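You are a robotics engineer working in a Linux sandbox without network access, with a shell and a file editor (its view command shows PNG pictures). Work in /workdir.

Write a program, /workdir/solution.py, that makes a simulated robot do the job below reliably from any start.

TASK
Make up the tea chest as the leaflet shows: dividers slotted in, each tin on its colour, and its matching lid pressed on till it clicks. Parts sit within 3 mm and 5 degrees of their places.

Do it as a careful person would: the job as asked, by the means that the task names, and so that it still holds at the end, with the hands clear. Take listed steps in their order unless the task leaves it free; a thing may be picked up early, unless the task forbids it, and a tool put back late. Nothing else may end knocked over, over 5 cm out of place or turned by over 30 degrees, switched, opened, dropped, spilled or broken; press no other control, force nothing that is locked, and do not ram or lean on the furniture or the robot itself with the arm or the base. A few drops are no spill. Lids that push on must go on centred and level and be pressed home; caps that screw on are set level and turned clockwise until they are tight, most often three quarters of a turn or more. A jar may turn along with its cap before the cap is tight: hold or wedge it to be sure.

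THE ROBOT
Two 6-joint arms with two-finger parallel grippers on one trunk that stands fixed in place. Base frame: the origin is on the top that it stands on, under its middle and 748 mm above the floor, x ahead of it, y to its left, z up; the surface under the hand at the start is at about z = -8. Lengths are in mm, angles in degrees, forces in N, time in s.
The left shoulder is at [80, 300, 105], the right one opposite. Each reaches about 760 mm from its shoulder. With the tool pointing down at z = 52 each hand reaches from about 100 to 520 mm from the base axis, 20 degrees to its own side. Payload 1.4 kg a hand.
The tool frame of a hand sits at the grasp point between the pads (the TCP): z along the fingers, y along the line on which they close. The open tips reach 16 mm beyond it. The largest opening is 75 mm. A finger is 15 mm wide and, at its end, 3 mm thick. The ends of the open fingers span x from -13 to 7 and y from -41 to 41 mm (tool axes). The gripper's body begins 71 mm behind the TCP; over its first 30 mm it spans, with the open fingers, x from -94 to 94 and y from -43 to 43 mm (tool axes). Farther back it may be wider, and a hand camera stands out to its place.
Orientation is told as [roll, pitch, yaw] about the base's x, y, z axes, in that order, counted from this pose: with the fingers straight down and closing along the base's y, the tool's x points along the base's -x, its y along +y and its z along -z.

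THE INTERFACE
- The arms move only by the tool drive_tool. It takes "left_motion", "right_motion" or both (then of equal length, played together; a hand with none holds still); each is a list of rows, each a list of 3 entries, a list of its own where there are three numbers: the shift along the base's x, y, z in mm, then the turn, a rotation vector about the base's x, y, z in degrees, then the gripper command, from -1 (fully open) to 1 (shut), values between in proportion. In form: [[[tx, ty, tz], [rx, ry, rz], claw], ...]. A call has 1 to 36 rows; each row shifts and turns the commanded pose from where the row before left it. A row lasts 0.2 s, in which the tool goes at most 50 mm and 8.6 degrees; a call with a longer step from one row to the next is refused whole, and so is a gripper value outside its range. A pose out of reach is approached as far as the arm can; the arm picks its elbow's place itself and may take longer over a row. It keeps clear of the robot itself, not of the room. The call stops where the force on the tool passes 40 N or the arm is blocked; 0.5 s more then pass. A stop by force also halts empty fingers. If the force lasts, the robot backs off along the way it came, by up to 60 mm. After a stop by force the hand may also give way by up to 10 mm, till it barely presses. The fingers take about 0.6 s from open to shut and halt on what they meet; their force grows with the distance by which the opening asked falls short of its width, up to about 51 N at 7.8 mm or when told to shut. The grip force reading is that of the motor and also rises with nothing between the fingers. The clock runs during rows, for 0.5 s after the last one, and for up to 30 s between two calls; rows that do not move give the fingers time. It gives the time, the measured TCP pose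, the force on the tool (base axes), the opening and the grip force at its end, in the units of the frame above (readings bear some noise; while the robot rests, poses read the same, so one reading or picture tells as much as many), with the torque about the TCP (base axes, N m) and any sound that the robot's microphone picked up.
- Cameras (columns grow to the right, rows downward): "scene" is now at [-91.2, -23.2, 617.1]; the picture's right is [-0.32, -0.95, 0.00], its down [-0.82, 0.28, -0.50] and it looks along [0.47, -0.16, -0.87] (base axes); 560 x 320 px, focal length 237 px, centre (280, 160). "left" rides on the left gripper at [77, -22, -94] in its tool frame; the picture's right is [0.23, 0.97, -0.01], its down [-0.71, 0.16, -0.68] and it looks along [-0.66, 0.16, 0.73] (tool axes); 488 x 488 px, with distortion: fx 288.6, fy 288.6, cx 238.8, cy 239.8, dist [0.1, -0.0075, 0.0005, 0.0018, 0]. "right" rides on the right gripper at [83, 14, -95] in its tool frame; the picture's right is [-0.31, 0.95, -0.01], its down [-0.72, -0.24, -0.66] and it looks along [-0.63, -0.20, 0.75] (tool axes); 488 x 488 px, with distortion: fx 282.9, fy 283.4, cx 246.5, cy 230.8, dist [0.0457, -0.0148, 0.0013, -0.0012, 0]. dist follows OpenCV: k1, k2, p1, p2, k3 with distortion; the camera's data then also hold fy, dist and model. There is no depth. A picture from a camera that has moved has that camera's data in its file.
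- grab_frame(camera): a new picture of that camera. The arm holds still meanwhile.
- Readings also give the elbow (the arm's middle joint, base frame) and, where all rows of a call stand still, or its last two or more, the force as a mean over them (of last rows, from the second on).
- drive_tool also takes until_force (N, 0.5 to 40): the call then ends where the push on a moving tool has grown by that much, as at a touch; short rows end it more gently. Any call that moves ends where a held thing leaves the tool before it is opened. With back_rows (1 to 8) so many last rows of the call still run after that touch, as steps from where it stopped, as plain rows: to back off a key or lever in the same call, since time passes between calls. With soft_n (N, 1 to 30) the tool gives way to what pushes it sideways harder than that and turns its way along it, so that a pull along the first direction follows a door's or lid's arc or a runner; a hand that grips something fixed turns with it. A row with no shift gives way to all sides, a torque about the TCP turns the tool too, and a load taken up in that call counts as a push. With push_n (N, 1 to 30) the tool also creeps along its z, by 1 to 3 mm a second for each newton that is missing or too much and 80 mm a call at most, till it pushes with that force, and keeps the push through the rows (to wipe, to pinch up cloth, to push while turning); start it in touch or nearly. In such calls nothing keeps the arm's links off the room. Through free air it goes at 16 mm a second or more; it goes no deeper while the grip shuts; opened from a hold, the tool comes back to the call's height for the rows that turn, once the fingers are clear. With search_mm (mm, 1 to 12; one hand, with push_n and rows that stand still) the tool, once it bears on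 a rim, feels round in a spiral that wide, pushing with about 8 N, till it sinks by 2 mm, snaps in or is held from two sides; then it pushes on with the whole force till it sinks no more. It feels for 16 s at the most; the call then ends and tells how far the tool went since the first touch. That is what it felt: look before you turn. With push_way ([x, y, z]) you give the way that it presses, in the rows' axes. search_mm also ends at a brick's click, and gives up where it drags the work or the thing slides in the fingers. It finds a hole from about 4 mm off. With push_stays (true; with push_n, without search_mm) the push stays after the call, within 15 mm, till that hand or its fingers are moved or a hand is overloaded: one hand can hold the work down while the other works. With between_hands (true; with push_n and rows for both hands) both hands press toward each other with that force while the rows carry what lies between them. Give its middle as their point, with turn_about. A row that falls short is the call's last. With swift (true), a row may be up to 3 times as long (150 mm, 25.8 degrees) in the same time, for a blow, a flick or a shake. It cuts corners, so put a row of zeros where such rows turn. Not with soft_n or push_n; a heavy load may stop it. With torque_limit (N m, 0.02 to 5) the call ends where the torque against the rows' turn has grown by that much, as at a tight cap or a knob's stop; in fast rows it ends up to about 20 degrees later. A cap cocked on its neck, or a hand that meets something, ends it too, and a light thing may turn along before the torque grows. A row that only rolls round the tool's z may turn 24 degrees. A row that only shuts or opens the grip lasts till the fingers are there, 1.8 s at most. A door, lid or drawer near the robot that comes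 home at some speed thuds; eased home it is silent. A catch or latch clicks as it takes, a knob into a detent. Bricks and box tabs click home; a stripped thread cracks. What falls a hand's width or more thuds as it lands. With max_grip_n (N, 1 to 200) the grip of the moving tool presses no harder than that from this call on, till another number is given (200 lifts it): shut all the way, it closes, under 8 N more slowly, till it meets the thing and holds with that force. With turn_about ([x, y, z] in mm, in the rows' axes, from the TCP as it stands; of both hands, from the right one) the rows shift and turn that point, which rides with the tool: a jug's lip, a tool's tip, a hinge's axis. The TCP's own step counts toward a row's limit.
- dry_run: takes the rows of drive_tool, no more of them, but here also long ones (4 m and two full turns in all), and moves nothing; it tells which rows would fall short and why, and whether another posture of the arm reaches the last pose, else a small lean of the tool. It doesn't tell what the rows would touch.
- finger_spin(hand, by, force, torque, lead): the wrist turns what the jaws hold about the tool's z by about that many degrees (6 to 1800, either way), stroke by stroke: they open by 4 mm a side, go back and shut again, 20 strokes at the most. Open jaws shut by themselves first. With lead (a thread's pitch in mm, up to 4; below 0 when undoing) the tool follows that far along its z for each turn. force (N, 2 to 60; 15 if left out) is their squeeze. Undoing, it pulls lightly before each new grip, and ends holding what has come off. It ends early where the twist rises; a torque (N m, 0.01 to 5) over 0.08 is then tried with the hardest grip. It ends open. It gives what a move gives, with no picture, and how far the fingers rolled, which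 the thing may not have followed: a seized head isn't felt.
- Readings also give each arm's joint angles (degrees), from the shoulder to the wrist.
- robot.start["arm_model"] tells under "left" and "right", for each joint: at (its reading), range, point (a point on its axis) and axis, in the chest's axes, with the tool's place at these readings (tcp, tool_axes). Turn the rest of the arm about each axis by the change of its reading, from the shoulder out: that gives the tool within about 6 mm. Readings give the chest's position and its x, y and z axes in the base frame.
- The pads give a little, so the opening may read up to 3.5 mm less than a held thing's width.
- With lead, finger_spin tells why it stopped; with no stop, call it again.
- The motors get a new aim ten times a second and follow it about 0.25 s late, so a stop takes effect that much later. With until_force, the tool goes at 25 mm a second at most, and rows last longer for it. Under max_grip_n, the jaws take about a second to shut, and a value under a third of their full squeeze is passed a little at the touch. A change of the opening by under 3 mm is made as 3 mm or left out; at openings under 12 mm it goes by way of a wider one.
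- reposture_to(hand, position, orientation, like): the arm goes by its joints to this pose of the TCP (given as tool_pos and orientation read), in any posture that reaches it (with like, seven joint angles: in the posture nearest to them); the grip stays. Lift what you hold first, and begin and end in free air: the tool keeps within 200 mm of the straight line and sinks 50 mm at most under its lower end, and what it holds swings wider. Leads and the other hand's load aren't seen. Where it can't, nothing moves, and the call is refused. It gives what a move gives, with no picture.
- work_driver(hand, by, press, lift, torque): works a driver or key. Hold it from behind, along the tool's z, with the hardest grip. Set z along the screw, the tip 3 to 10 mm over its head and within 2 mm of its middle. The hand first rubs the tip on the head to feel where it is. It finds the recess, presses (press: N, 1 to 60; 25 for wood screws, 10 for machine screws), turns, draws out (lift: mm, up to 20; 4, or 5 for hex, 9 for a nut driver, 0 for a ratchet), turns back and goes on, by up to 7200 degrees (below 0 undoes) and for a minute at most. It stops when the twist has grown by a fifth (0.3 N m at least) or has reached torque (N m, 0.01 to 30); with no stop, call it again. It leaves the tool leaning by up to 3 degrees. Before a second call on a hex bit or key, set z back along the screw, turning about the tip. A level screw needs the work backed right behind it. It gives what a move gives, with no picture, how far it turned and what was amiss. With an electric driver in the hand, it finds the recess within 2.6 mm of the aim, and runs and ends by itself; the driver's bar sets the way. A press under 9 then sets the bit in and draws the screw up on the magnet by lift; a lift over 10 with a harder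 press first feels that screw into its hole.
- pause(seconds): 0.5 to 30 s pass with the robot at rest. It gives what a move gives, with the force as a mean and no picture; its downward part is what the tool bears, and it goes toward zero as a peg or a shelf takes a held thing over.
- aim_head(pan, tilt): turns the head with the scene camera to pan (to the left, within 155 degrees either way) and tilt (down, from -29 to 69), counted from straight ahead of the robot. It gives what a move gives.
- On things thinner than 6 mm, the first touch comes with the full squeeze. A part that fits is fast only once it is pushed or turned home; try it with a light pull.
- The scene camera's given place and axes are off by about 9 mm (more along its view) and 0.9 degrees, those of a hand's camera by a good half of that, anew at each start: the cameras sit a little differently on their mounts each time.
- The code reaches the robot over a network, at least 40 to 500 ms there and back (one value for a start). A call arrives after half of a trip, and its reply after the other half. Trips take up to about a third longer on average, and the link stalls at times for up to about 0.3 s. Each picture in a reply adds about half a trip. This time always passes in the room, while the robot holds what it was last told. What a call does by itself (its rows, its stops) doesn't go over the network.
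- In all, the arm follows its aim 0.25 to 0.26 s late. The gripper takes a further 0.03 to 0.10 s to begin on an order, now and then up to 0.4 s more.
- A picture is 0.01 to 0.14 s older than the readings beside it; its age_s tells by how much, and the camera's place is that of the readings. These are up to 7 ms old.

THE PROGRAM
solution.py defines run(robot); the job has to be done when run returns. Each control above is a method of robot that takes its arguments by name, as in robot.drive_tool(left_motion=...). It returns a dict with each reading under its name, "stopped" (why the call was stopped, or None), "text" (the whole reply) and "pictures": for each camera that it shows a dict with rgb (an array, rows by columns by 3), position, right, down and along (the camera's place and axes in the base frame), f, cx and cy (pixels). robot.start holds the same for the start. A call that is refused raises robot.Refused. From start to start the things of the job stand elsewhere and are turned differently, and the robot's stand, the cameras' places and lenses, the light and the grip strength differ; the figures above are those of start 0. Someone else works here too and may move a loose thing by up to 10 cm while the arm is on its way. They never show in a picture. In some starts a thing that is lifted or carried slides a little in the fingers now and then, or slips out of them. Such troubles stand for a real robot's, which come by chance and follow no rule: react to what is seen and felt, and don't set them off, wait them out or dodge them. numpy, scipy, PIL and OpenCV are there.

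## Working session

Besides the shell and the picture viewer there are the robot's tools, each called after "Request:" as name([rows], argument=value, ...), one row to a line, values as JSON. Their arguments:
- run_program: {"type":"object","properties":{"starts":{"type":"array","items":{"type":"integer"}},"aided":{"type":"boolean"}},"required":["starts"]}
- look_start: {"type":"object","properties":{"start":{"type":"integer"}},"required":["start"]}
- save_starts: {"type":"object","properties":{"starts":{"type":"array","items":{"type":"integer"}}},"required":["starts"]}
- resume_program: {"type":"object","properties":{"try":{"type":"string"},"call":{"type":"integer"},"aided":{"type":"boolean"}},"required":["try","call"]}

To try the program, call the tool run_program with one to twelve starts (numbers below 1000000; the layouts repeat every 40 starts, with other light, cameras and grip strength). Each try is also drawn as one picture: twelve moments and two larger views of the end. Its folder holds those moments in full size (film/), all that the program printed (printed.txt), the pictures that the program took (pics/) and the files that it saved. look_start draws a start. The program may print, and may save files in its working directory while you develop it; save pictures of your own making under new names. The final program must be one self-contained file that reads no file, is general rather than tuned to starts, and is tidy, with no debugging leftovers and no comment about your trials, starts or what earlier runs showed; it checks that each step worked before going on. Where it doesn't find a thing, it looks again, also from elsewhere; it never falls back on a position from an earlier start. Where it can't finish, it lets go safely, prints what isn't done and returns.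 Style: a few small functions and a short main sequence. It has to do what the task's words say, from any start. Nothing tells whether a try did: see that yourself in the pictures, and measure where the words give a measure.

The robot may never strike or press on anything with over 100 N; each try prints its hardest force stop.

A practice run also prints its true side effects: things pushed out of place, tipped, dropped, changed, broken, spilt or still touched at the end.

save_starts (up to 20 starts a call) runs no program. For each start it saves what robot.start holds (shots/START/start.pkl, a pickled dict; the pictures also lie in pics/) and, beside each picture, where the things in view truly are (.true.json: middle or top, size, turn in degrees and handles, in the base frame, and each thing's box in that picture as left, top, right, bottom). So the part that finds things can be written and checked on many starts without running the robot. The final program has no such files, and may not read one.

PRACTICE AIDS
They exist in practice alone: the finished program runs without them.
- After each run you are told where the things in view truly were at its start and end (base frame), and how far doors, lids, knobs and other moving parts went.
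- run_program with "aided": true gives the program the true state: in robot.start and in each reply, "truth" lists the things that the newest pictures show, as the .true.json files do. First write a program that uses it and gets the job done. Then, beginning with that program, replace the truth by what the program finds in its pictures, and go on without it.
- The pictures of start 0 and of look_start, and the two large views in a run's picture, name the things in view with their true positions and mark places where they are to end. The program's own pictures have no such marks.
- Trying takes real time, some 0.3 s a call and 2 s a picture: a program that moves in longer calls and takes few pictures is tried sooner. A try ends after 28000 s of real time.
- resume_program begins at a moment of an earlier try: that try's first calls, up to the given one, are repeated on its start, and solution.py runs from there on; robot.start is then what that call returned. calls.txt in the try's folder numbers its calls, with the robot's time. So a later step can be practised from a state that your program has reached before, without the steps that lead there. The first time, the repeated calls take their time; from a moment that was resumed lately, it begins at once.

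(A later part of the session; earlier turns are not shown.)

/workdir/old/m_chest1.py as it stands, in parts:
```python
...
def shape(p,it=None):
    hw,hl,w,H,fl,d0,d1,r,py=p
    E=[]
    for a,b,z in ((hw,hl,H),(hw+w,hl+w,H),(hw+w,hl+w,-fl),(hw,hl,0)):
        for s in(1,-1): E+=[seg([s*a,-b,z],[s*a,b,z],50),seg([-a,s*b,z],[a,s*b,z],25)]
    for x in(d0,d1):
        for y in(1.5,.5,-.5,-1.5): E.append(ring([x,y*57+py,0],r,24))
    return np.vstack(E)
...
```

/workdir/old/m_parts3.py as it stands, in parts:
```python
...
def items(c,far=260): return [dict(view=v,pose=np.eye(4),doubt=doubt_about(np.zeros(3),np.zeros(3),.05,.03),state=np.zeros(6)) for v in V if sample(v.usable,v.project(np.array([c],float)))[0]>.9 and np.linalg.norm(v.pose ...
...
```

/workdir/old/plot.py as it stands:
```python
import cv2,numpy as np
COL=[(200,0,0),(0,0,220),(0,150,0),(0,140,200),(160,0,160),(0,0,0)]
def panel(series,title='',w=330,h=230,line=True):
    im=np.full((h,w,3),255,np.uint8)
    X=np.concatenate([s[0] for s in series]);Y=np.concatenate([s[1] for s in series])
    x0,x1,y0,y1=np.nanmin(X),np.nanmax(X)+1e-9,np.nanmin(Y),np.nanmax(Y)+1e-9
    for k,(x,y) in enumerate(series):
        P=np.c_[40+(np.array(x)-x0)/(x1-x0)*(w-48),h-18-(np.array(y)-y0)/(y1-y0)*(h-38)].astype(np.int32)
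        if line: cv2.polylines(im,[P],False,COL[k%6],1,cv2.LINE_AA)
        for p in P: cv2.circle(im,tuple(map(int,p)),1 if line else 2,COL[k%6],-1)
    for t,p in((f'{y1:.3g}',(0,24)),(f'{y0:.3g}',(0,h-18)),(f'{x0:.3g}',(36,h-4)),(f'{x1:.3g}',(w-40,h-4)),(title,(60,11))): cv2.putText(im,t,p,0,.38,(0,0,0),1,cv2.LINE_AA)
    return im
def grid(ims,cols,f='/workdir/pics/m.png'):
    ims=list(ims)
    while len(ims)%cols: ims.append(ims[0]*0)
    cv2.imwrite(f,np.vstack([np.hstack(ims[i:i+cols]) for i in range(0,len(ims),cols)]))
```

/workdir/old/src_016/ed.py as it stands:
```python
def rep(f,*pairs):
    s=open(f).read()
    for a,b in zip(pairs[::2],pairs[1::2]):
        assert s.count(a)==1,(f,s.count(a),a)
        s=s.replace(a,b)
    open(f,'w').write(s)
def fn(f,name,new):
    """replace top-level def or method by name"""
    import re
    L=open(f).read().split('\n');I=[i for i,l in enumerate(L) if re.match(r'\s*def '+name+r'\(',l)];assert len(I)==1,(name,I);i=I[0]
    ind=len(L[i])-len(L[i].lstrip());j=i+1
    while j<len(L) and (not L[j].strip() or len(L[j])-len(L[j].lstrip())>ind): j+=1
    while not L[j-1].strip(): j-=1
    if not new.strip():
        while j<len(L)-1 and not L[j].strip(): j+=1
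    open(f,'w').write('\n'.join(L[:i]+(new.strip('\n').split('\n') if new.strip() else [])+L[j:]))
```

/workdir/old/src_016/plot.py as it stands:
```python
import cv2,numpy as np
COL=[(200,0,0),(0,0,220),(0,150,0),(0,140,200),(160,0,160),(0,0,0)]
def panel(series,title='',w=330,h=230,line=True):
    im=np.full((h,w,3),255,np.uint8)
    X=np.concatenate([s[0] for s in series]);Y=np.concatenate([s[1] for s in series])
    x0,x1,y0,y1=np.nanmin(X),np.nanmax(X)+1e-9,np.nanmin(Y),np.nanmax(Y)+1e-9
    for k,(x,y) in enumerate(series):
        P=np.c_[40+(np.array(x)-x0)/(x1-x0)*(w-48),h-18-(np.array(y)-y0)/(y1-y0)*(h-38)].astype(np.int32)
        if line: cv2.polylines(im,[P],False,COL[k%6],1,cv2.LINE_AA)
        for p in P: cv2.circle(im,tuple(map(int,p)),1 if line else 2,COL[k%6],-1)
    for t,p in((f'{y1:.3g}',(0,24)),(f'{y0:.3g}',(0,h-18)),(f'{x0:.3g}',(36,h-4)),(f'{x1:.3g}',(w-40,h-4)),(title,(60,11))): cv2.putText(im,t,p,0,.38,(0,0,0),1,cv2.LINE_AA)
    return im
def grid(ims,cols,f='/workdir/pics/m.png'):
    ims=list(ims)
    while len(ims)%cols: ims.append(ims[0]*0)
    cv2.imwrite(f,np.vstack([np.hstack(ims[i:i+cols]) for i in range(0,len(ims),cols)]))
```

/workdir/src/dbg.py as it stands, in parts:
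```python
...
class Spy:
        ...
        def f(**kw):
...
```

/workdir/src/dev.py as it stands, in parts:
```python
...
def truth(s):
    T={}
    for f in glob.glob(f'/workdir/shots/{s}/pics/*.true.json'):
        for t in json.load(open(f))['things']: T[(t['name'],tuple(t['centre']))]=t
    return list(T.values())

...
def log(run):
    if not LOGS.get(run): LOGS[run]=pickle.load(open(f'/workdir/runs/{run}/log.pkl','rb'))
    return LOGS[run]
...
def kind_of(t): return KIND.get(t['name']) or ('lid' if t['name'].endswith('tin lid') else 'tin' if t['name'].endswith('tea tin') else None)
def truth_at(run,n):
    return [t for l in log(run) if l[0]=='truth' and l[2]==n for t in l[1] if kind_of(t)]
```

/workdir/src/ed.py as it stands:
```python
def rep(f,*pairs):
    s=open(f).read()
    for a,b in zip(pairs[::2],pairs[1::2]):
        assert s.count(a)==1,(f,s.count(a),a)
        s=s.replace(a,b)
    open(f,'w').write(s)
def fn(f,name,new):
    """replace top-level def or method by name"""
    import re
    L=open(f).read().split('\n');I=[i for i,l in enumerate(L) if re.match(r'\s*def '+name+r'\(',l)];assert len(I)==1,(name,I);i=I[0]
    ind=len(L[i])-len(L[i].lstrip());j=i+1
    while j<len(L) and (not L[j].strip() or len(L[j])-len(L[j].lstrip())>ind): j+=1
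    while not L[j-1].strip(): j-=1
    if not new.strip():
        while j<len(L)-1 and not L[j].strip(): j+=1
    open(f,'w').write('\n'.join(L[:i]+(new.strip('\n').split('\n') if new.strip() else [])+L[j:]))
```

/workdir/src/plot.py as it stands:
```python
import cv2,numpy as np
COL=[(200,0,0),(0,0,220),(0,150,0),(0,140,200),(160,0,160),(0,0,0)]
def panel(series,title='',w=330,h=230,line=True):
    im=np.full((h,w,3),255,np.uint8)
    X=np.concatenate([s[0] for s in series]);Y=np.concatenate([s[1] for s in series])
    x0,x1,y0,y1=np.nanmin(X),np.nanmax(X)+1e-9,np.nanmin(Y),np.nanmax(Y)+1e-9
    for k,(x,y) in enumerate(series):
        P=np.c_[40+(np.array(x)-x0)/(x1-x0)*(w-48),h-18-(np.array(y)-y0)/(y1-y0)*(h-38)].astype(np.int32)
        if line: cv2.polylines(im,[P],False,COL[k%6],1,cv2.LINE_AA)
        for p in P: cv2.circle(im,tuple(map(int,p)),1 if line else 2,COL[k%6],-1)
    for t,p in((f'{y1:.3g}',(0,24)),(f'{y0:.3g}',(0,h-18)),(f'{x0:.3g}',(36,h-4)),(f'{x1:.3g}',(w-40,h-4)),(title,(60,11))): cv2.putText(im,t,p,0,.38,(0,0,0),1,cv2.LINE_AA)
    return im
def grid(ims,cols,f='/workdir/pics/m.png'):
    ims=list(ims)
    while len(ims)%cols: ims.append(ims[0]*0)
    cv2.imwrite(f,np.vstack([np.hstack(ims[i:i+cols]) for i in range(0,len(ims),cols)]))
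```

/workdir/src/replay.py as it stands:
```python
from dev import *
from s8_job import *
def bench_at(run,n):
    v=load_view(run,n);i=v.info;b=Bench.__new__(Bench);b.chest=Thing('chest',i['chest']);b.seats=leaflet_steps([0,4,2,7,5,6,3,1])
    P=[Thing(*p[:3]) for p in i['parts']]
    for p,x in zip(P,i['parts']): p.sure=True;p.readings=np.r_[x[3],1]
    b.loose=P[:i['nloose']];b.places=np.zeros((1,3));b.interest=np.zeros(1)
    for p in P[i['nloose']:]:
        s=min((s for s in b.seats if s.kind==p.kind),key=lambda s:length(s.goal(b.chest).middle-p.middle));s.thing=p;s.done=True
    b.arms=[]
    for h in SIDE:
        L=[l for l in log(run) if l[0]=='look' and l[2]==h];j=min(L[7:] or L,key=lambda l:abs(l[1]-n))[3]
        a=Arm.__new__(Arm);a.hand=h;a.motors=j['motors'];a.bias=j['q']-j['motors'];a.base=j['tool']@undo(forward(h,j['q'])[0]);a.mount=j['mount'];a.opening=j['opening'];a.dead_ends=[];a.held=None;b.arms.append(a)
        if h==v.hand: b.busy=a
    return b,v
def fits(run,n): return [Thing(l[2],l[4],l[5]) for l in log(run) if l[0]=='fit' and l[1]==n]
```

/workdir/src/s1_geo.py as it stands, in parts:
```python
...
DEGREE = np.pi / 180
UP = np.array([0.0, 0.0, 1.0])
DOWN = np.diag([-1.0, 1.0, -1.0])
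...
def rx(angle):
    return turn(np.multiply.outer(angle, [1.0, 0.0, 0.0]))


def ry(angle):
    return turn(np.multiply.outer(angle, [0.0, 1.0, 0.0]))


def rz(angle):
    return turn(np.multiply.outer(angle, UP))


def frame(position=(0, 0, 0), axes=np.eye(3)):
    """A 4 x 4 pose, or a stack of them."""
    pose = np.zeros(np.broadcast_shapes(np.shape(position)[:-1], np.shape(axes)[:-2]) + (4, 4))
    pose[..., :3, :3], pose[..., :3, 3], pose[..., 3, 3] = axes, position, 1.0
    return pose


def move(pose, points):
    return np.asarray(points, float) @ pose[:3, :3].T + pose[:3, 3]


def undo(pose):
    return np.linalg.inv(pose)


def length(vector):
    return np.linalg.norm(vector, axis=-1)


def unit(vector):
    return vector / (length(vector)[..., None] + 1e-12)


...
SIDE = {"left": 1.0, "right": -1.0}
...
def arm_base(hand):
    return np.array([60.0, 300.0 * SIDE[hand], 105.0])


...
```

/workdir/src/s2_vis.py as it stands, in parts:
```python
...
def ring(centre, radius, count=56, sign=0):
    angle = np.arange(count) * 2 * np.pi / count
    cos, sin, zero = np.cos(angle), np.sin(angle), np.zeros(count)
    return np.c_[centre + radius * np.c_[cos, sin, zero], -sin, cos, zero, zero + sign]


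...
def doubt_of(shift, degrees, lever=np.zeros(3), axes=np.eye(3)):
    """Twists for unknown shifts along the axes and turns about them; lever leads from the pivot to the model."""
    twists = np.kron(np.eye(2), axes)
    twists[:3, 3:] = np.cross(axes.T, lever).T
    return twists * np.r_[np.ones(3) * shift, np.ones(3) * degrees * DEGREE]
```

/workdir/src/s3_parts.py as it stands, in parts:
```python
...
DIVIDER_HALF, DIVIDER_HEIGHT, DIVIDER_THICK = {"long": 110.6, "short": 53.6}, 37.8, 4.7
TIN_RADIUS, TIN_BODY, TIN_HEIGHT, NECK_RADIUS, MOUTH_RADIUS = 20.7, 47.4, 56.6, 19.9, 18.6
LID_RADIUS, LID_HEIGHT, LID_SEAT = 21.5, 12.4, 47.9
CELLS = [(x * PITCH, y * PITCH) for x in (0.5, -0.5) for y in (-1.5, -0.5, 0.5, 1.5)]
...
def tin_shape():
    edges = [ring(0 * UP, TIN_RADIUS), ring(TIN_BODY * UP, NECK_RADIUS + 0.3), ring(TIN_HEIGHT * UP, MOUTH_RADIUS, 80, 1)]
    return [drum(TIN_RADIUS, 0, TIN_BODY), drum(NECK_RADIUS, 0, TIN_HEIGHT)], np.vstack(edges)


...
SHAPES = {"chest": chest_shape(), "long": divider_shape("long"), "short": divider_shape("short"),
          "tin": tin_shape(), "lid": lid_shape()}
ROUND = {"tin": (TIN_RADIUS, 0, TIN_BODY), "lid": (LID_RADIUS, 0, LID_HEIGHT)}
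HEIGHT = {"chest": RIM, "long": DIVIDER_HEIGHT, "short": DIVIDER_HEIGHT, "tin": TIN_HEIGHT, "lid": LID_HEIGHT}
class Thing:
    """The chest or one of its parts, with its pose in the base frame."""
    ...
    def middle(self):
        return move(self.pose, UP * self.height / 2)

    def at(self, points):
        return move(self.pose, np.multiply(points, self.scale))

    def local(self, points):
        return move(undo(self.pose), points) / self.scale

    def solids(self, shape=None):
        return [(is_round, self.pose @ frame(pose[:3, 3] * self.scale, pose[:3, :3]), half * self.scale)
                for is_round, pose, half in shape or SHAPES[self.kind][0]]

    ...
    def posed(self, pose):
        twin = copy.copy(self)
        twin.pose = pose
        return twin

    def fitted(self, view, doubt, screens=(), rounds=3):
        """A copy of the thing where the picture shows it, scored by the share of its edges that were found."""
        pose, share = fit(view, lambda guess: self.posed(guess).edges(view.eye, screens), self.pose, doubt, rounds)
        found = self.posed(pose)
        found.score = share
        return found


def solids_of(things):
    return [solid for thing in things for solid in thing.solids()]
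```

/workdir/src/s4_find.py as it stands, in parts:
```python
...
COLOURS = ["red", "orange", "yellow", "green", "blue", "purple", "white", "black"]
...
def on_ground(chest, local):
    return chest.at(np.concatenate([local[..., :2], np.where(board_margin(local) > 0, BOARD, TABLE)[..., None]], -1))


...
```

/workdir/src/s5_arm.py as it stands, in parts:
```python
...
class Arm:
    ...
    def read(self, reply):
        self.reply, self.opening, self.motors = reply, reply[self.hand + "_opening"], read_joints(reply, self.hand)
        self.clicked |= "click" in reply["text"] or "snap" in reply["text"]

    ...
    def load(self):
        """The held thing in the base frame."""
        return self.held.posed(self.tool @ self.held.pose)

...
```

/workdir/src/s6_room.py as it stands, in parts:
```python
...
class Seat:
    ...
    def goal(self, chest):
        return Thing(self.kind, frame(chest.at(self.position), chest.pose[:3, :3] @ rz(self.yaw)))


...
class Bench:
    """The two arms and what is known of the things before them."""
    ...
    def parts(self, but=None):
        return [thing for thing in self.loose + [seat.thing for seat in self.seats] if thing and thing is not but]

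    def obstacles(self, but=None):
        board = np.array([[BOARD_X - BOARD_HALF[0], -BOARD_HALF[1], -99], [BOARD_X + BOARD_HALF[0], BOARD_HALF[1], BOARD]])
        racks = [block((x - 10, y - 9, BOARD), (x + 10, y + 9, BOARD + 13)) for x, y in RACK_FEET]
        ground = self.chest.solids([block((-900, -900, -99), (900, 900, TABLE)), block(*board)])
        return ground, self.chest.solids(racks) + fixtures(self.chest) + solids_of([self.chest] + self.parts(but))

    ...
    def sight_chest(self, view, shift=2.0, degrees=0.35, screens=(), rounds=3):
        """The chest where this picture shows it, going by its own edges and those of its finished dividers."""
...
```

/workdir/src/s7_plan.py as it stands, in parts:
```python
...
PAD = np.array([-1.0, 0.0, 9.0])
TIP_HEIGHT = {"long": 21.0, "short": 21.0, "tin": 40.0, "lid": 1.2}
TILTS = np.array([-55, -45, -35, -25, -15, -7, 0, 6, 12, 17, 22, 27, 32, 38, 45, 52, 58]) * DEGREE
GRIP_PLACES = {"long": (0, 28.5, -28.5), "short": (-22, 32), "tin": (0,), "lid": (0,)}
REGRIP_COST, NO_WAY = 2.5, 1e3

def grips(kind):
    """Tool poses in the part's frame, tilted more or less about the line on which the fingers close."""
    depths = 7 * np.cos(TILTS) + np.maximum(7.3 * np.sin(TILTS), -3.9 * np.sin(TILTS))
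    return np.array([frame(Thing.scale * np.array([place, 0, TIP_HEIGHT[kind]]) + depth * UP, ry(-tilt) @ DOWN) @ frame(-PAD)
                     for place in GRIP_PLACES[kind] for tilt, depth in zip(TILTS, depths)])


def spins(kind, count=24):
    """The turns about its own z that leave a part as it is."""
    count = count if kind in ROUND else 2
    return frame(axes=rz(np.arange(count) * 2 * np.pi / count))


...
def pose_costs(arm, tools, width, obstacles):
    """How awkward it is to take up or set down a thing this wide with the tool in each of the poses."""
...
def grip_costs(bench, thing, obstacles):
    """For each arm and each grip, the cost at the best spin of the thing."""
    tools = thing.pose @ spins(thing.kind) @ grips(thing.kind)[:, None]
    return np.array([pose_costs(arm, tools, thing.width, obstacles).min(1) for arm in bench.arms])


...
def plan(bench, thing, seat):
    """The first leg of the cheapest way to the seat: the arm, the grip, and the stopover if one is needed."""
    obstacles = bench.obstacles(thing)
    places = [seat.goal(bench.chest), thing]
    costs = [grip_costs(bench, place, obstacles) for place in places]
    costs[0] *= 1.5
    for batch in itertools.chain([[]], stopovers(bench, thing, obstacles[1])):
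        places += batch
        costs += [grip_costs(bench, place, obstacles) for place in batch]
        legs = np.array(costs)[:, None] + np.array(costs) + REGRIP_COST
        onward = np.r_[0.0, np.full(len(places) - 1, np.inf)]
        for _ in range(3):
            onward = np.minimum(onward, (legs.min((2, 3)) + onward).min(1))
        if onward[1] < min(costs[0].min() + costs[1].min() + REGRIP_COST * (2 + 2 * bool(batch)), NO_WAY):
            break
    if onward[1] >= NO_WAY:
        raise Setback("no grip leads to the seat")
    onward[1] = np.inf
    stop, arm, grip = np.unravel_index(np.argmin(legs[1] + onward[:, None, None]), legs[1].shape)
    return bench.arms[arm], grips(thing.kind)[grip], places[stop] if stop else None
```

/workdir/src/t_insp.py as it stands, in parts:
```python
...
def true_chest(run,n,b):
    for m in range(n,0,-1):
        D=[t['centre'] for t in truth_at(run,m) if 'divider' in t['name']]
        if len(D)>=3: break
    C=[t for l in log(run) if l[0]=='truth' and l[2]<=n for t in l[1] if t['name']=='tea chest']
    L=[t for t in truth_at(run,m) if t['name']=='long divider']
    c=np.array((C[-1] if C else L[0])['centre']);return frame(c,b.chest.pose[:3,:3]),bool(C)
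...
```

View /workdir/pics/m.png

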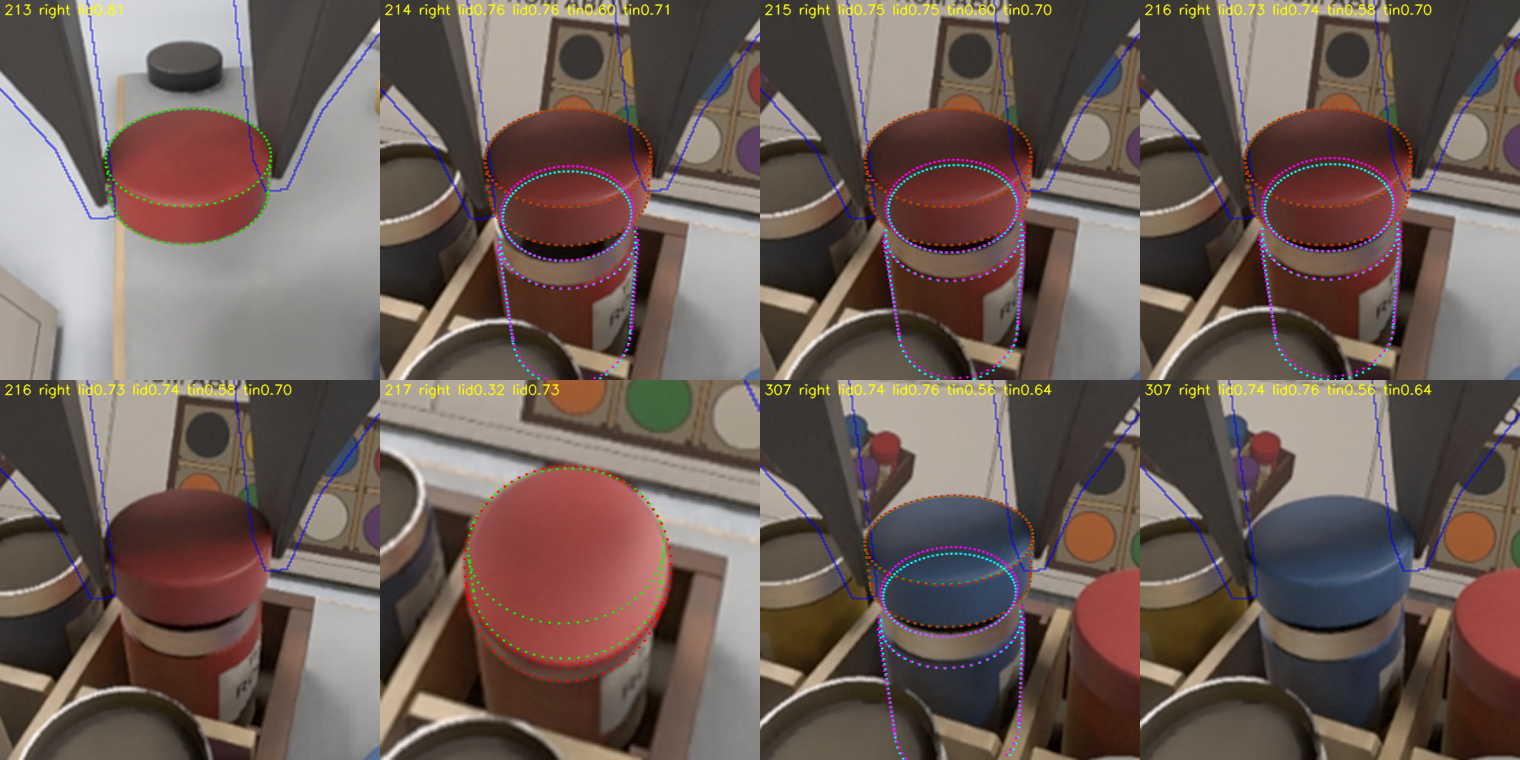

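```bash
cd /workdir/src; export OMP_NUM_THREADS=1; cat > t_lid.py <<'E'
from t_insp import *
def one(run):
    out=[];L=[l for l in log(run) if l[0]=='look']
    for l,nx in zip(L,L[1:]):
        i=l[3];n=l[1]
        if i['held'] and i['held'][0]=='lid' and not nx[3]['held']:
            Thing.scale=i['scale'];P=i['tool']@i['held'][1];loc=move(undo(i['chest']),P[:3,3])/i['scale']
            if not(abs(loc[0])<50 and abs(loc[1])<110 and 56<loc[2]<68): continue
            b,v=bench_at(run,n);held=Thing('lid',P);c=b.sight_chest(v,screens=held.solids())
            if c.score<.5: continue
            W=b.chest.pose@undo(c.pose);v.pose=W@v.pose;held.pose=W@P;C,ok=true_chest(run,n,b)
            seat=min((s for s in b.seats if s.kind=='lid'),key=lambda s:length(s.goal(b.chest).middle-held.middle));col=seat.name.split()[0]
            T={kind_of(t):t for t in truth_at(run,n) if t['name'].startswith(col)}
            if len(T)<2 or not ok: continue
            v.rgb=np.float16(v.rgb)
            after=[t for t in truth_at(run,n+1) if t['name']==T['lid']['name']]
            out.append(dict(run=run,n=n,view=v,bench=b,seat=seat,scale=Thing.scale,held=held,tool=W@i['tool'],cs=c.score,T=T,C=C,after=after and after[0]['tilt'],col=col))
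    return out
if __name__=='__main__':
    with Pool(2) as p: R=sum(p.map(one,[f'017_start{s}' for s in (1,2,3,4,5,6,7,8)]),[])
    pickle.dump(R,open('/tmp/L.pkl','wb'));print(len(R),R[0]['T'])
E
time python3 t_lid.py
```

```text
multiprocessing.pool.RemoteTraceback: 
"""
Traceback (most recent call last):
  File "/workdir/src/t_lid.py", line 6, in one
    if i['held'] and i['held'][0]=='lid' and not nx[3]['held']:
       ~^^^^^^^^
KeyError: 'held'
"""

The above exception was the direct cause of the following exception:

Traceback (most recent call last):
  File "/workdir/src/t_lid.py", line 20, in <module>
    with Pool(2) as p: R=sum(p.map(one,[f'017_start{s}' for s in (1,2,3,4,5,6,7,8)]),[])
                             ~~~~~^^^^^^^^^^^^^^^^^^^^^^^^^^^^^^^^^^^^^^^^^^^^^^^^^^
KeyError: 'held'

real	0m0.564s
user	0m0.605s
sys	0m0.087s
```

```bash
cd /workdir/src; export OMP_NUM_THREADS=1; python3 - <<'E'
from ed import *
rep('t_lid.py',"""        if i['held'] and i['held'][0]=='lid' and not nx[3]['held']:
            Thing.scale=i['scale'];P=i['tool']@i['held'][1];""","""        F=fits(run,n);K=[f.kind for f in F]
        if K[:1]==['lid'] and 'tin' in K and 38<i['opening']<48 and 'tin' not in [f.kind for f in fits(run,n+1)]:
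            G=[f for f in F if f.kind=='lid'];P=(G[-1] if G[-1].score>G[0].score+.07 else G[0]).pose;G=[f for f in F if f.kind=='tin'];tin=G[-1] if G[-1].score>G[0].score+.07 else G[0]
            Thing.scale=i['scale'];""","held=held,","held=held,tin=tin.posed(W@tin.pose),")
E
time python3 t_lid.py; cat > t.py <<'E'
from replay import *
R=pickle.load(open('/tmp/L.pkl','rb'))
for r in R:
    Thing.scale=r['scale'];b=r['bench'];v=r['view'];f=unit((r['held'].middle-v.eye)*[1,1,0]);A=np.array([f,np.cross(UP,f),UP])
    T=r['T'];d=np.subtract(T['lid']['centre'],T['tin']['centre'])
    o=b.chest.pose[:3,3]-r['C'][:3,3]
    el=r['held'].middle-o-T['lid']['centre'];et=r['tin'].at(LID_SEAT*UP)-o-T['tin']['centre']
    print(r['run'][-1],r['n'],r['col'][:4],'lid-tin',(A@d).round(1)[:2],'lid est',(A@el).round(1),'tin est',(A@et).round(1)[:2],'tilt',T['lid']['tilt'],'after',r['after'])
E
python3 t.py | sed 's/  */ /g' | awk 'NR%2==0'
```

```text
73 {'tin': {'name': 'red tea tin', 'centre': [380.0, 49.0, 44.0], 'size': [41.0, 41.0, 56.0], 'yaw': 56.0, 'tilt': 0, 'foot_top_z': [16.0, 72.0]}, 'lid': {'name': 'red tin lid', 'centre': [376.0, 50.0, 86.0], 'size': [44.0, 44.0, 12.0], 'yaw': -161.0, 'tilt': 1, 'foot_top_z': [80.0, 93.0]}}
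1 149 blue lid-tin [-2.1 0.8] lid est [ 0.2 -1. 12.5] tin est [-0.3 -1.4] tilt 0 after 0
1 312 blac lid-tin [-1.3 0.4] lid est [ 1.4 0.6 10.6] tin est [0.2 0.9] tilt 2 after 2
1 327 purp lid-tin [-2.8 -0.1] lid est [-0.6 0.8 12.7] tin est [-3.3 0.8] tilt 1 after 0
2 171 red lid-tin [-3.1 0.8] lid est [-0.5 -0.9 12.9] tin est [-1.6 -0.5] tilt 1 after 0
2 185 yell lid-tin [-4. -0.9] lid est [ 2. 0.2 12.3] tin est [-0.6 0.7] tilt 1 after 20
2 200 yell lid-tin [-3.1 -0.3] lid est [ 1.2 0.9 11.8] tin est [-0.7 2.2] tilt 1 after 13
2 217 yell lid-tin [-4.9 1.1] lid est [ 2.5 -1. 11.9] tin est [-2.4 0.1] tilt 1 after 22
2 233 yell lid-tin [-4.5 0.2] lid est [ 2.5 -0.4 11.5] tin est [-2.4 0.3] tilt 1 after 22
2 259 blac lid-tin [-1.4 0.4] lid est [ 0.7 -0.1 12.4] tin est [-1. 0.9] tilt 1 after 0
2 314 oran lid-tin [-3.6 0.6] lid est [ 0.5 -0.1 12.3] tin est [-4. 0.9] tilt 1 after 21
3 279 red lid-tin [-1. 0.3] lid est [ 2.2 -0.1 11.4] tin est [ 2. -0.8] tilt 0 after 0
3 299 yell lid-tin [-1.9 -1.2] lid est [ 0.7 0. 12.3] tin est [-1.1 -0.4] tilt 0 after 0
3 337 gree lid-tin [-0. -2.8] lid est [-0.3 0.6 12.8] tin est [-0.6 1.6] tilt 5 after 0
4 193 red lid-tin [-3.5 -0.6] lid est [ 1.1 -0.8 12.6] tin est [-2.9 0.3] tilt 1 after 0
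4 351 yell lid-tin [-3.1 0.3] lid est [ 1.9 0.1 11.3] tin est [-1.1 -0.4] tilt 0 after 12
4 367 blac lid-tin [ 1. -1.] lid est [-5.3 0.6 12.3] tin est [ 3. -0.7] tilt 2 after 6
4 496 oran lid-tin [-4.9 -0.9] lid est [ 0.7 0.6 11.6] tin est [-5. -0.5] tilt 1 after 0
5 184 blue lid-tin [-2.2 -0.1] lid est [ 1.3 -0.8 12.1] tin est [ 2.5 -0.8] tilt 1 after 0
5 204 blac lid-tin [0. 0.] lid est [ 1.3 0.1 14. ] tin est [3.2 0.1] tilt 1 after 0
5 283 oran lid-tin [-1.3 0.4] lid est [-1.3 0.4 14.2] tin est [-1. 1.2] tilt 1 after 0
6 313 blue lid-tin [-2.2 0.3] lid est [-0.1 0.1 13. ] tin est [-2.1 1.2] tilt 1 after 0
6 401 whit lid-tin [-1.4 -0.2] lid est [-1.2 0.3 13.6] tin est [-2.3 0.5] tilt 1 after 0
6 414 oran lid-tin [-2.1 0.9] lid est [-0.1 -0.1 13.6] tin est [-3. 1.1] tilt 1 after 0
7 261 blue lid-tin [-2.1 0.7] lid est [ 2.1 0.1 11.4] tin est [ 2.9 -0.1] tilt 1 after 0
7 288 blac lid-tin [-2.2 -0.4] lid est [ 1.2 -0.3 11.8] tin est [ 0.2 -1.6] tilt 1 after 0
7 322 whit lid-tin [-1. -0.2] lid est [ 0.2 -0.2 11.7] tin est [-1. -1.2] tilt 0 after []
7 336 oran lid-tin [-2.9 1.3] lid est [ 0. 0.2 11.9] tin est [-2.4 -0.4] tilt 1 after 0
8 222 red lid-tin [-3.6 -0.6] lid est [ 1.9 -0.1 11.6] tin est [-2.5 -0.3] tilt 1 after 23
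8 235 red lid-tin [-3.1 0.6] lid est [-0.1 -0.5 12.7] tin est [-2.9 0.1] tilt 1 after 21
8 248 red lid-tin [-3.6 -0.6] lid est [ 0. 0.2 12. ] tin est [-3.6 0.1] tilt 1 after 19
8 261 red lid-tin [-4.1 -1.2] lid est [ 0.3 0.2 11.6] tin est [-3.5 -1.6] tilt 0 after 23
8 273 red lid-tin [-5.8 -0.2] lid est [ 0.8 -0.4 11. ] tin est [-4.2 -0.6] tilt 1 after 20
8 286 red lid-tin [-4.5 -0.3] lid est [-0.6 -0.2 12.4] tin est [-5.6 0.3] tilt 2 after 0
8 315 blue lid-tin [-5.3 -0.7] lid est [ 1.6 -1.3 11.5] tin est [-2.4 -3.3] tilt 3 after 20
8 331 blue lid-tin [-2.8 0.5] lid est [ 0.6 -1. 12.8] tin est [-0.7 -1.7] tilt 2 after 0
8 357 yell lid-tin [-2.2 0.1] lid est [-0. -0.3 12.1] tin est [-3.7 -2. ] tilt 0 after 0
real	0m7.506s
user	0m10.058s
sys	0m1.570s
```

```bash
cd /workdir/src; export OMP_NUM_THREADS=1; ls -la /tmp/*.pkl; python3 - <<'E'
from ed import *
rep('s3_parts.py',"= 20.7, 47.4, 56.6, 19.9, 18.6","= 21.1, 47.4, 56.6, 19.9, 18.6","ring(TIN_BODY * UP, NECK_RADIUS + 0.3)","ring((TIN_BODY + 0.9) * UP, NECK_RADIUS + 0.3)")
E
cat > t.py <<'E'
from replay import *
R=pickle.load(open('/tmp/L.pkl','rb'));O=[]
for r in R:
    Thing.scale=r['scale'];b=r['bench'];v=r['view'];f=unit((r['held'].middle-v.eye)*[1,1,0]);A=np.array([f,np.cross(UP,f),UP])
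    T=r['T'];o=b.chest.at([0,0,12.9])-r['C'][:3,3];seat=r['seat'].below
    if not seat.thing or T['tin']['tilt']>1: continue
    scr=solids_of([b.chest]+b.parts(seat.thing))+r['held'].solids()
    t=seat.goal(b.chest).fitted(v,doubt_of(np.array([2,2,.03]),.03),scr)
    O.append(np.r_[(A@(t.middle-o-T['tin']['centre']))[:2],t.score,A@(r['held'].middle-o-T['lid']['centre']),r['cs'],int(r['run'][-1])])
O=np.array(O);O=O[np.abs(O[:,3])<4];print(len(O),np.median(O,0),O.std(0),np.percentile(O[:,2],[0,10,50]),np.sort(O[:,0]).round(1))
print('rel',np.std(O[:,3:5]-O[:,:2],0))
for s in range(1,9): print(s,O[O[:,-1]==s].mean(0),O[O[:,-1]==s].std(0)[:6])
E
python3 t.py
```

```text
-rw-r--r-- 1 agent agent     285901 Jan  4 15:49 /tmp/C.pkl
-rw-r--r-- 1 agent agent 1627919852 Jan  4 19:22 /tmp/I.pkl
-rw-r--r-- 1 agent agent  383451992 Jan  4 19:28 /tmp/L.pkl
-rw-r--r-- 1 agent agent    1822674 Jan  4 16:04 /tmp/R.pkl
-rw-r--r-- 1 agent agent  226772089 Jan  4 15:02 /tmp/S.pkl
-rw-r--r-- 1 agent agent      58251 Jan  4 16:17 /tmp/X.pkl
-rw-r--r-- 1 agent agent       3507 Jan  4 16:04 /tmp/si_016_start40.pkl
-rw-r--r-- 1 agent agent       3507 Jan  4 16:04 /tmp/si_016_start45.pkl
-rw-r--r-- 1 agent agent       3507 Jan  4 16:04 /tmp/si_016_start53.pkl
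-rw-r--r-- 1 agent agent       3507 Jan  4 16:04 /tmp/si_016_start55.pkl
-rw-r--r-- 1 agent agent       3507 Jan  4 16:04 /tmp/si_016_start58.pkl
-rw-r--r-- 1 agent agent       3507 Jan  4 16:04 /tmp/si_016_start62.pkl
-rw-r--r-- 1 agent agent       3507 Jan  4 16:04 /tmp/si_016_start65.pkl
-rw-r--r-- 1 agent agent       3507 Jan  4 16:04 /tmp/si_016_start67.pkl
-rw-r--r-- 1 agent agent       3507 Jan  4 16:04 /tmp/si_016_start70.pkl
-rw-r--r-- 1 agent agent       3507 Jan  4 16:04 /tmp/si_016_start74.pkl
72 [-0.46  0.03  0.66  0.71 -0.11 -0.71  0.71  5.  ] [0.88 0.6  0.1  0.95 0.59 0.72 0.06 2.57] [0.   0.58 0.66] [-2.4 -2.  -1.9 -1.8 -1.7 -1.6 -1.6 -1.4 -1.4 -1.3 -1.2 -1.2 -1.2 -1.2 -1.1 -1.  -1.  -1.  -1.  -1.  -1.  -0.9 -0.8 -0.8 -0.7 -0.7 -0.7 -0.7 -0.6 -0.6 -0.6 -0.6 -0.5 -0.5 -0.5 -0.5 -0.5 -0.4 -0.4
 -0.3 -0.3 -0.2 -0.2 -0.1 -0.  -0.   0.   0.   0.1  0.1  0.1  0.2  0.2  0.3  0.3  0.3  0.3  0.3  0.3  0.4  0.5  0.5  0.6  0.6  0.7  0.7  0.7  0.8  1.1  1.3  1.7  2.1]
rel [0.96 0.48]
1 [ 0.01  0.05  0.67  0.42 -0.05 -0.62  0.71  1.  ] [0.79 0.66 0.05 1.09 0.73 0.84]
2 [-0.14 -0.16  0.68  1.14 -0.12 -0.24  0.69  2.  ] [0.57 0.39 0.05 1.07 0.65 0.8 ]
3 [-0.13  0.7   0.58  0.57  0.31 -0.51  0.8   3.  ] [0.98 0.63 0.27 0.8  0.48 0.62]
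4 [-0.36 -0.24  0.65  1.25 -0.12 -0.95  0.71  4.  ] [0.82 0.32 0.06 0.4  0.42 0.48]
5 [-0.28  0.06  0.67  0.83 -0.15 -0.29  0.67  5.  ] [0.89 0.8  0.04 1.14 0.85 0.73]
6 [-0.75  0.49  0.67 -0.19  0.21  0.19  0.74  6.  ] [0.32 0.16 0.04 0.53 0.51 0.4 ]
7 [ 0.17  0.38  0.68  1.09  0.01 -0.95  0.7   7.  ] [1.07 0.47 0.09 0.79 0.3  0.26]
8 [-0.92 -0.36  0.64  0.77 -0.28 -0.94  0.75  8.  ] [0.76 0.42 0.05 0.76 0.47 0.53]
```

```bash
cd /workdir/src; export OMP_NUM_THREADS=1; python3 - <<'E'
from ed import *
rep('s3_parts.py',"ring((TIN_BODY + 0.9) * UP, NECK_RADIUS + 0.3)","ring(LID_SEAT * UP, NECK_RADIUS + 0.3)","= 21.5, 12.4, 47.9","= 21.35, 12.4, 47.9")
rep('t.py',"    O.append(","    h=r['held'];h=h.fitted(v,doubt_of(np.array([1.2,.5,1.2]),.03,h.pose[:3,3]-move(r['tool'],PAD),r['tool'][:3,:3]),solids_of([b.chest]+b.parts(seat.thing)));r['held']=h\n    O.append(","r['cs'],int","h.score,COLOURS.index(r['col']),int")
E
echo "for s in range(8): print(COLOURS[s],(O[:,-2]==s).sum(),O[O[:,-2]==s].mean(0)[[0,3,6]],O[O[:,-2]==s].std(0)[[0,3]])" >> t.py; sed -i 's/,np.sort(O\[:,0\]).round(1)//' t.py; python3 t.py
```

```text
72 [-0.39  0.    0.66  0.15 -0.11 -0.27  0.71  2.    5.  ] [0.91 0.6  0.1  0.94 0.59 0.71 0.08 2.27 2.57] [0.   0.56 0.66]
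rel [0.99 0.47]
1 [-0.1   0.01  0.63 -0.04 -0.06 -0.18  0.72  3.71  1.  ] [0.9  0.7  0.06 1.03 0.72 0.87]
2 [-0.01 -0.18  0.69  0.62 -0.12  0.16  0.67  2.14  2.  ] [0.59 0.38 0.05 1.06 0.65 0.77]
3 [-0.01  0.7   0.56  0.1   0.3  -0.04  0.79  2.83  3.  ] [1.   0.62 0.27 0.76 0.48 0.62]
4 [-0.33 -0.26  0.64  0.68 -0.11 -0.55  0.69  2.67  4.  ] [0.86 0.29 0.07 0.42 0.41 0.46]
5 [-0.06  0.06  0.66  0.31 -0.15  0.08  0.71  2.5   5.  ] [0.77 0.8  0.08 1.16 0.85 0.7 ]
6 [-0.62  0.47  0.67 -0.7   0.21  0.53  0.71  2.67  6.  ] [0.35 0.15 0.05 0.54 0.52 0.35]
7 [ 0.31  0.36  0.68  0.63  0.01 -0.57  0.62  3.25  7.  ] [1.09 0.48 0.07 0.76 0.32 0.26]
8 [-0.95 -0.35  0.65  0.23 -0.29 -0.55  0.72  1.42  8.  ] [0.77 0.41 0.05 0.76 0.47 0.5 ]
red 19 [-0.73  0.27  0.72] [1.16 0.91]
orange 11 [-0.72 -0.3   0.68] [0.64 0.72]
yellow 17 [-0.08  0.87  0.71] [0.55 0.97]
green 2 [-0.04 -0.38  0.74] [0.19 0.04]
blue 11 [-0.34  0.19  0.71] [0.69 0.7 ]
purple 2 [-0.44 -0.2   0.7 ] [0.96 0.87]
white 2 [ 0.   -0.98  0.61] [0.72 0.74]
black 8 [0.65 0.56 0.65] [0.59 0.6 ]
```

```bash
cd /workdir/src; export OMP_NUM_THREADS=1; sed -i 's/= 21.35, 12.4/= 21.3, 12.4/' s3_parts.py; cat > t.py <<'E'
from replay import *
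import s3_parts
R=pickle.load(open('/tmp/I.pkl','rb'));O={'tin':[],'lid':[]}
full=SHAPES['lid'];snug=(full[0],full[1][72:])
for r in R:
    Thing.scale=r['scale'];b=r['bench'];v=r['view'];seat=r['seat'];g=seat.goal(b.chest);f=unit((g.middle-v.eye)*[1,1,0]);A=np.array([f,np.cross(UP,f),UP])
    tr=b.chest.at([*r['true'],0])
    if r['kind']=='lid' and r['z'][1]/r['scale']>48.6: continue
    scr=solids_of([b.chest]+b.parts(seat.thing));row=[]
    for mode in range(4):
        SHAPES['lid']=snug if mode>1 else full
        if mode>1 and r['kind']=='tin': continue
        ray=unit(g.at(HEIGHT[g.kind]*UP)-v.eye)
        t=g.fitted(v,np.c_[doubt_of(np.array([2,2,.03]),.03),np.r_[ray*(2 if mode%2 else .01),0,0,0]],scr)
        dz=(t.pose-g.pose)[2,3];p=t.middle-ray*dz/ray[2]
        row.append(np.r_[(A@(p-tr))[:2],t.score,dz])
    O[r['kind']].append(row)
for k,o in O.items():
    o=np.array(o);print(k,len(o))
    for m in range(o.shape[1]): print(m,np.median(o[:,m],0),o[:,m].std(0),np.percentile(o[:,m,2],[0,5]),np.sort(length(o[:,m,:2]))[-5:])
E
python3 t.py
```

```text
tin 106
0 [ 0.16 -0.03  0.77  0.  ] [0.66 0.57 0.05 0.01] [0.62 0.65] [1.63 1.63 1.74 2.04 2.28]
1 [ 0.19 -0.08  0.78  0.07] [0.66 0.57 0.04 0.83] [0.65 0.69] [1.65 1.65 1.73 2.01 2.27]
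lid 199
0 [ 0.3   0.18  0.61 -0.  ] [0.95 0.56 0.09 0.01] [0.3  0.51] [1.91 1.91 2.   2.16 8.3 ]
1 [ 0.32  0.16  0.65 -0.8 ] [0.96 0.55 0.09 1.16] [0.3  0.54] [1.76 1.77 1.93 1.99 9.27]
2 [ 0.32  0.16  0.69 -0.  ] [0.81 0.53 0.08 0.01] [0.54 0.57] [2.   2.01 2.07 2.17 2.32]
3 [ 0.33  0.16  0.76 -1.09] [0.74 0.53 0.06 1.16] [0.6  0.65] [1.81 1.84 1.86 1.99 2.03]
```

```bash
cd /workdir/src; export OMP_NUM_THREADS=1
cat > t.py <<'E'
from replay import *
import s7_plan
for run,xy in(('017_start2',(487,478)),('017_start5',(167,339)),('017_start7',(453,630)),('017_start9',(127,119)),('017_start6',None)):
    n=int(re.search(r'p(\d+)\] SETBACK no grip',open(f'../runs/{run}/dbg.txt').read())[1]) if (re:=__import__('re')) else 0
    b,v=bench_at(run,n)
    t=min((t for t in b.loose if t.kind=='tin'),key=lambda t:length(t.middle[:2]-xy) if xy else min(length((t.middle-arm_base(h))[:2]) for h in SIDE))
    ob=b.obstacles(t);c=grip_costs(b,t,ob)
    h=min(SIDE,key=lambda h:length(t.middle-arm_base(h)));d=(t.middle-arm_base(h))[:2]
    print(run,n,t.middle.round(),'axis',t.pose[:3,2],h,'r',length(d).round(),'axis.radial',(unit(d)@t.pose[:2,2]).round(2),'near',np.sort([length(o.middle-t.middle) for o in b.loose])[1:3].round())
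    print(np.minimum(c,99).round().astype(int))
E
python3 t.py
```

```text
017_start2 118 [503. 482.  12.] axis [ 0.15  0.99 -0.  ] left r 479.0 axis.radial 0.51 near [ 83. 149.]
[[99 99 99 99 99 99 99 99 99 99 99 99 99 99 99 99 99]
 [99 99 99 99 99 99 99 99 99 99 99 99 99 99 99 99 99]]
017_start5 154 [174. 344.  16.] axis [-1.   -0.02  0.01] left r 122.0 axis.radial -0.94 near [266. 373.]
[[99 99 99 99 99 99 99 99 99 99 99 99 99 99 99 99 99]
 [99 99 99 99 99 99 99 99 99 99 99 99 99 99 99 99 99]]
017_start7 152 [449. 638.  16.] axis [ 0.29  0.96 -0.  ] left r 516.0 axis.radial 0.85 near [225. 283.]
[[99 99 99 99 99 99 99 99 99 99 99 99 99 99 99 99 99]
 [99 99 99 99 99 99 99 99 99 99 99 99 99 99 99 99 99]]
017_start9 191 [124. 121.  22.] axis [-0.96 -0.28  0.01] left r 190.0 axis.radial -0.06 near [119. 121.]
[[99 99 99 99 99 99 99 99 99 99 99 99 99 99 99 99 99]
 [99 99 99 99 99 99 99 99 99 99 99 99 99 99 99 99 99]]
017_start6 264 [127. 282.  18.] axis [-0.99 -0.17 -0.  ] left r 69.0 axis.radial -0.91 near [ 79. 252.]
[[99 99 99 99 99 99 99 99 99 99 99 99 99 99 99 99 99]
 [99 99 99 99 99 99 99 99 99 99 99 99 99 99 99 99 99]]
```

```bash
cd /workdir/src; export OMP_NUM_THREADS=1; python3 - <<'E'
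from ed import *
fn('s7_plan.py','grips','''
def grips(kind):
    """Tool poses in the part's frame, tilted about the line on which the fingers close. Round parts go any way up."""
    depths = 7 * np.cos(TILTS) + np.maximum(7.3 * np.sin(TILTS), -3.9 * np.sin(TILTS))
    pads = [frame(Thing.scale * np.array([place, 0, TIP_HEIGHT[kind]]) + depth * UP, ry(-tilt))
            for place in GRIP_PLACES[kind] for tilt, depth in zip(TILTS, depths)]
    if kind in ROUND:
        top = HEIGHT[kind] * Thing.scale * UP
        pads += [frame(top, rx(np.pi)) @ pad for pad in pads]
        pads += [frame(top / 2, ry(tilt * DEGREE)) for tilt in (-105, -90, -75, 75, 90, 105)]
    return np.array(pads) @ frame(axes=DOWN) @ frame(-PAD)
''')
rep('s7_plan.py',"    costs[0] *= 1.5\n","    costs[0] = 1.5 * costs[0] + NO_WAY * (grips(thing.kind)[:, 0, 2] > np.sin(40 * DEGREE))\n")
E
cat > t_plan.py <<'E'
from replay import *
from multiprocessing import Pool
import time
b,v=bench_at('017_start3',40);Thing.scale=1
def one(s):
    T=truth(s);c=[t for t in T if t['name']=='tea chest'][0];y=(c['yaw']+45)%90-45
    b.chest=Thing('chest',frame(np.subtract(c['centre'],[0,0,12.9]),rz(y*DEGREE)));b.loose=[];out=[]
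    for x in b.seats: x.thing=x.goal(b.chest) if x.kind in DIVIDER_HALF else None
    for t in T:
        k=kind_of(t)
        if k in ROUND:
            th=Thing(k,frame(t['centre'],rx(np.pi/2*(t['tilt']>60)))@frame(-HEIGHT[k]/2*UP));th.col=t['name'].split()[0]
            if not any(length(o.middle-th.middle)<9 for o in b.loose): b.loose.append(th)
    for k in('tin','lid'):
      for t in [t for t in b.loose if t.kind==k]:
        seat=[x for x in b.seats if x.name==f'{t.col} {k}'][0];r=min(length((t.middle-arm_base(h))[:2]) for h in SIDE);P=t.pose
        for yaw in (range(0,360,60) if t.on_side else [0]):
            t.pose=frame(t.middle,rz(yaw*DEGREE)@P[:3,:3])@frame(-t.height/2*UP);t0=time.time()
            try:
                a,g,st=plan(b,t,seat);c=pose_costs(a,t.pose@spins(k)@g,t.width,b.obstacles(t)).min()
                if c>7: out.append(f'{k}{"L"*t.on_side} r{r:.0f} c{c:.0f}')
            except Setback: out.append(f'NO {k}{"L"*t.on_side} {t.middle[:2]} r{r:.0f}')
      b.loose=[t for t in b.loose if t.kind!=k]
    return s,out
if __name__=='__main__':
    with Pool(2) as p:
        for s,o in p.map(one,range(40),1):
            if o: print(s,*o,sep='; ')
E
time python3 t_plan.py
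```

```text
multiprocessing.pool.RemoteTraceback: 
"""
Traceback (most recent call last):
  File "/workdir/src/t_plan.py", line 6, in one
    T=truth(s);c=[t for t in T if t['name']=='tea chest'][0];y=(c['yaw']+45)%90-45
                 ~~~~~~~~~~~~~~~~~~~~~~~~~~~~~~~~~~~~~~~~^^^
IndexError: list index out of range
"""

The above exception was the direct cause of the following exception:

Traceback (most recent call last):
  File "/workdir/src/t_plan.py", line 27, in <module>
    for s,o in p.map(one,range(40),1):
               ~~~~~^^^^^^^^^^^^^^^^^
IndexError: list index out of range

real	0m0.810s
user	0m0.619s
sys	0m0.106s
```

```bash
cd /workdir/src; export OMP_NUM_THREADS=1; ls ../shots | sort -n | tr '\n' ' '; python3 -c "
from dev import *
print([(s,len(truth(s))) for s in range(40) if not [t for t in truth(s) if t['name']=='tea chest']], [t for t in truth(0) if not kind_of(t)])"
```

```text
0 1 2 3 4 5 6 7 8 9 10 11 12 13 14 15 16 17 18 19 20 21 22 23 24 25 26 27 28 29 30 31 32 33 34 35 36 37 38 39 40 41 42 43 [(0, 16), (1, 16), (2, 16), (3, 16), (4, 16), (5, 16), (6, 16), (7, 16), (8, 16), (9, 16), (10, 16), (11, 16), (12, 16), (13, 16), (14, 16), (15, 16), (16, 16), (17, 16), (18, 16), (19, 16), (20, 16), (21, 16), (22, 16), (23, 16), (24, 16), (25, 16), (26, 16), (27, 16), (28, 16), (29, 16), (30, 16), (31, 16), (32, 16), (33, 16), (34, 16), (35, 16), (36, 16), (37, 16), (38, 16), (39, 16)] []
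```

```bash
cd /workdir/src; export OMP_NUM_THREADS=1; python3 - <<'E'
from ed import *
rep('t_plan.py',"""    T=truth(s);c=[t for t in T if t['name']=='tea chest'][0];y=(c['yaw']+45)%90-45
    b.chest=Thing('chest',frame(np.subtract(c['centre'],[0,0,12.9]),rz(y*DEGREE)));b.loose=[];out=[]
""","""    T=truth(s);R=type('R',(),dict(start=pickle.load(open(f'../shots/{s}/start.pkl','rb'))));b=Bench(R);out=[]
    z=[t['foot_top_z'][0]-on_ground(b.chest,b.chest.local(t['centre']))[2] for t in T];b.chest.pose[2,3]+=np.median(z)
""","b,v=bench_at('017_start3',40);Thing.scale=1\n","")
E
time python3 t_plan.py
```

```text
multiprocessing.pool.RemoteTraceback: 
"""
Traceback (most recent call last):
  File "/workdir/src/t_plan.py", line 15, in one
    seat=[x for x in b.seats if x.name==f'{t.col} {k}'][0];r=min(length((t.middle-arm_base(h))[:2]) for h in SIDE);P=t.pose
         ~~~~~~~~~~~~~~~~~~~~~~~~~~~~~~~~~~~~~~~~~~~~~~^^^
IndexError: list index out of range
"""

The above exception was the direct cause of the following exception:

Traceback (most recent call last):
  File "/workdir/src/t_plan.py", line 26, in <module>
    for s,o in p.map(one,range(40),1):
               ~~~~~^^^^^^^^^^^^^^^^^
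IndexError: list index out of range

real	0m34.692s
user	1m1.460s
sys	0m6.121s
```

```bash
cd /workdir/src; export OMP_NUM_THREADS=1; sed -i 's/b=Bench(R);out=\[\]/b=Bench(R);out=[];b.seats=leaflet_steps([0,4,2,7,5,6,3,1])/' t_plan.py; time timeout 560 python3 t_plan.py
```

```text
18; NO tinL [143.   330.94] r89; NO tinL [143.   330.94] r89
21; NO lid [ 714. -493.] r682
25; NO tinL [585.   482.26] r556; NO tinL [585.   482.26] r556
30; NO tinL [556.   637.74] r600; NO tinL [556.   637.74] r600; NO tinL [652.   482.74] r620; NO tinL [652.   482.74] r620; NO tinL [652.   482.74] r620; NO tinL [652.   482.74] r620
real	2m17.818s
user	4m25.751s
sys	0m6.810s
```

```bash
cd /workdir/src; export OMP_NUM_THREADS=1; python3 -c "
from dev import *
for s in (2,42,18,25,30): print(s,[(t['name'][:5],t['centre'],t['yaw'],t['tilt']) for t in truth(s) if t['tilt']>60])
print([(t['name'],t['centre']) for t in truth(21) if t['centre'][0]>600])
for r,s in(('016_start45',5),('016_start58',18),('016_start65',25),('016_start70',30)):
  print(r,{(t['name'][:5],*t['centre'],t['yaw']) for l in log(r) if l[0]=='truth' for t in l[1] if t.get('tilt',0)>60 and kind_of(t)})
" | cut -c1-600
```

```text
2 [('purpl', [487.0, 478.0, 11.0], 172.0, 90)]
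42 [('purpl', [487.0, 478.0, 11.0], 172.0, 90)]
18 [('red t', [324.0, 518.0, 12.0], -178.0, 90), ('green', [143.0, 330.0, 12.0], 97.0, 90)]
25 [('purpl', [585.0, 483.0, 13.0], -20.0, 90)]
30 [('green', [556.0, 638.0, 18.0], 164.0, 90), ('white', [236.0, 473.0, 18.0], 83.0, 90), ('purpl', [652.0, 483.0, 18.0], -100.0, 90)]
[('black tin lid', [714.0, -493.0, -3.0])]
016_start45 {('green', 167.0, 339.0, 14.0, -89.0)}
016_start58 {('green', 143.0, 330.0, 12.0, 97.0), ('red t', 324.0, 518.0, 12.0, -178.0)}
016_start65 {('purpl', 585.0, 483.0, 13.0, -20.0)}
016_start70 {('purpl', 652.0, 483.0, 18.0, -100.0), ('white', 236.0, 473.0, 18.0, 83.0), ('green', 556.0, 638.0, 18.0, 164.0)}
```

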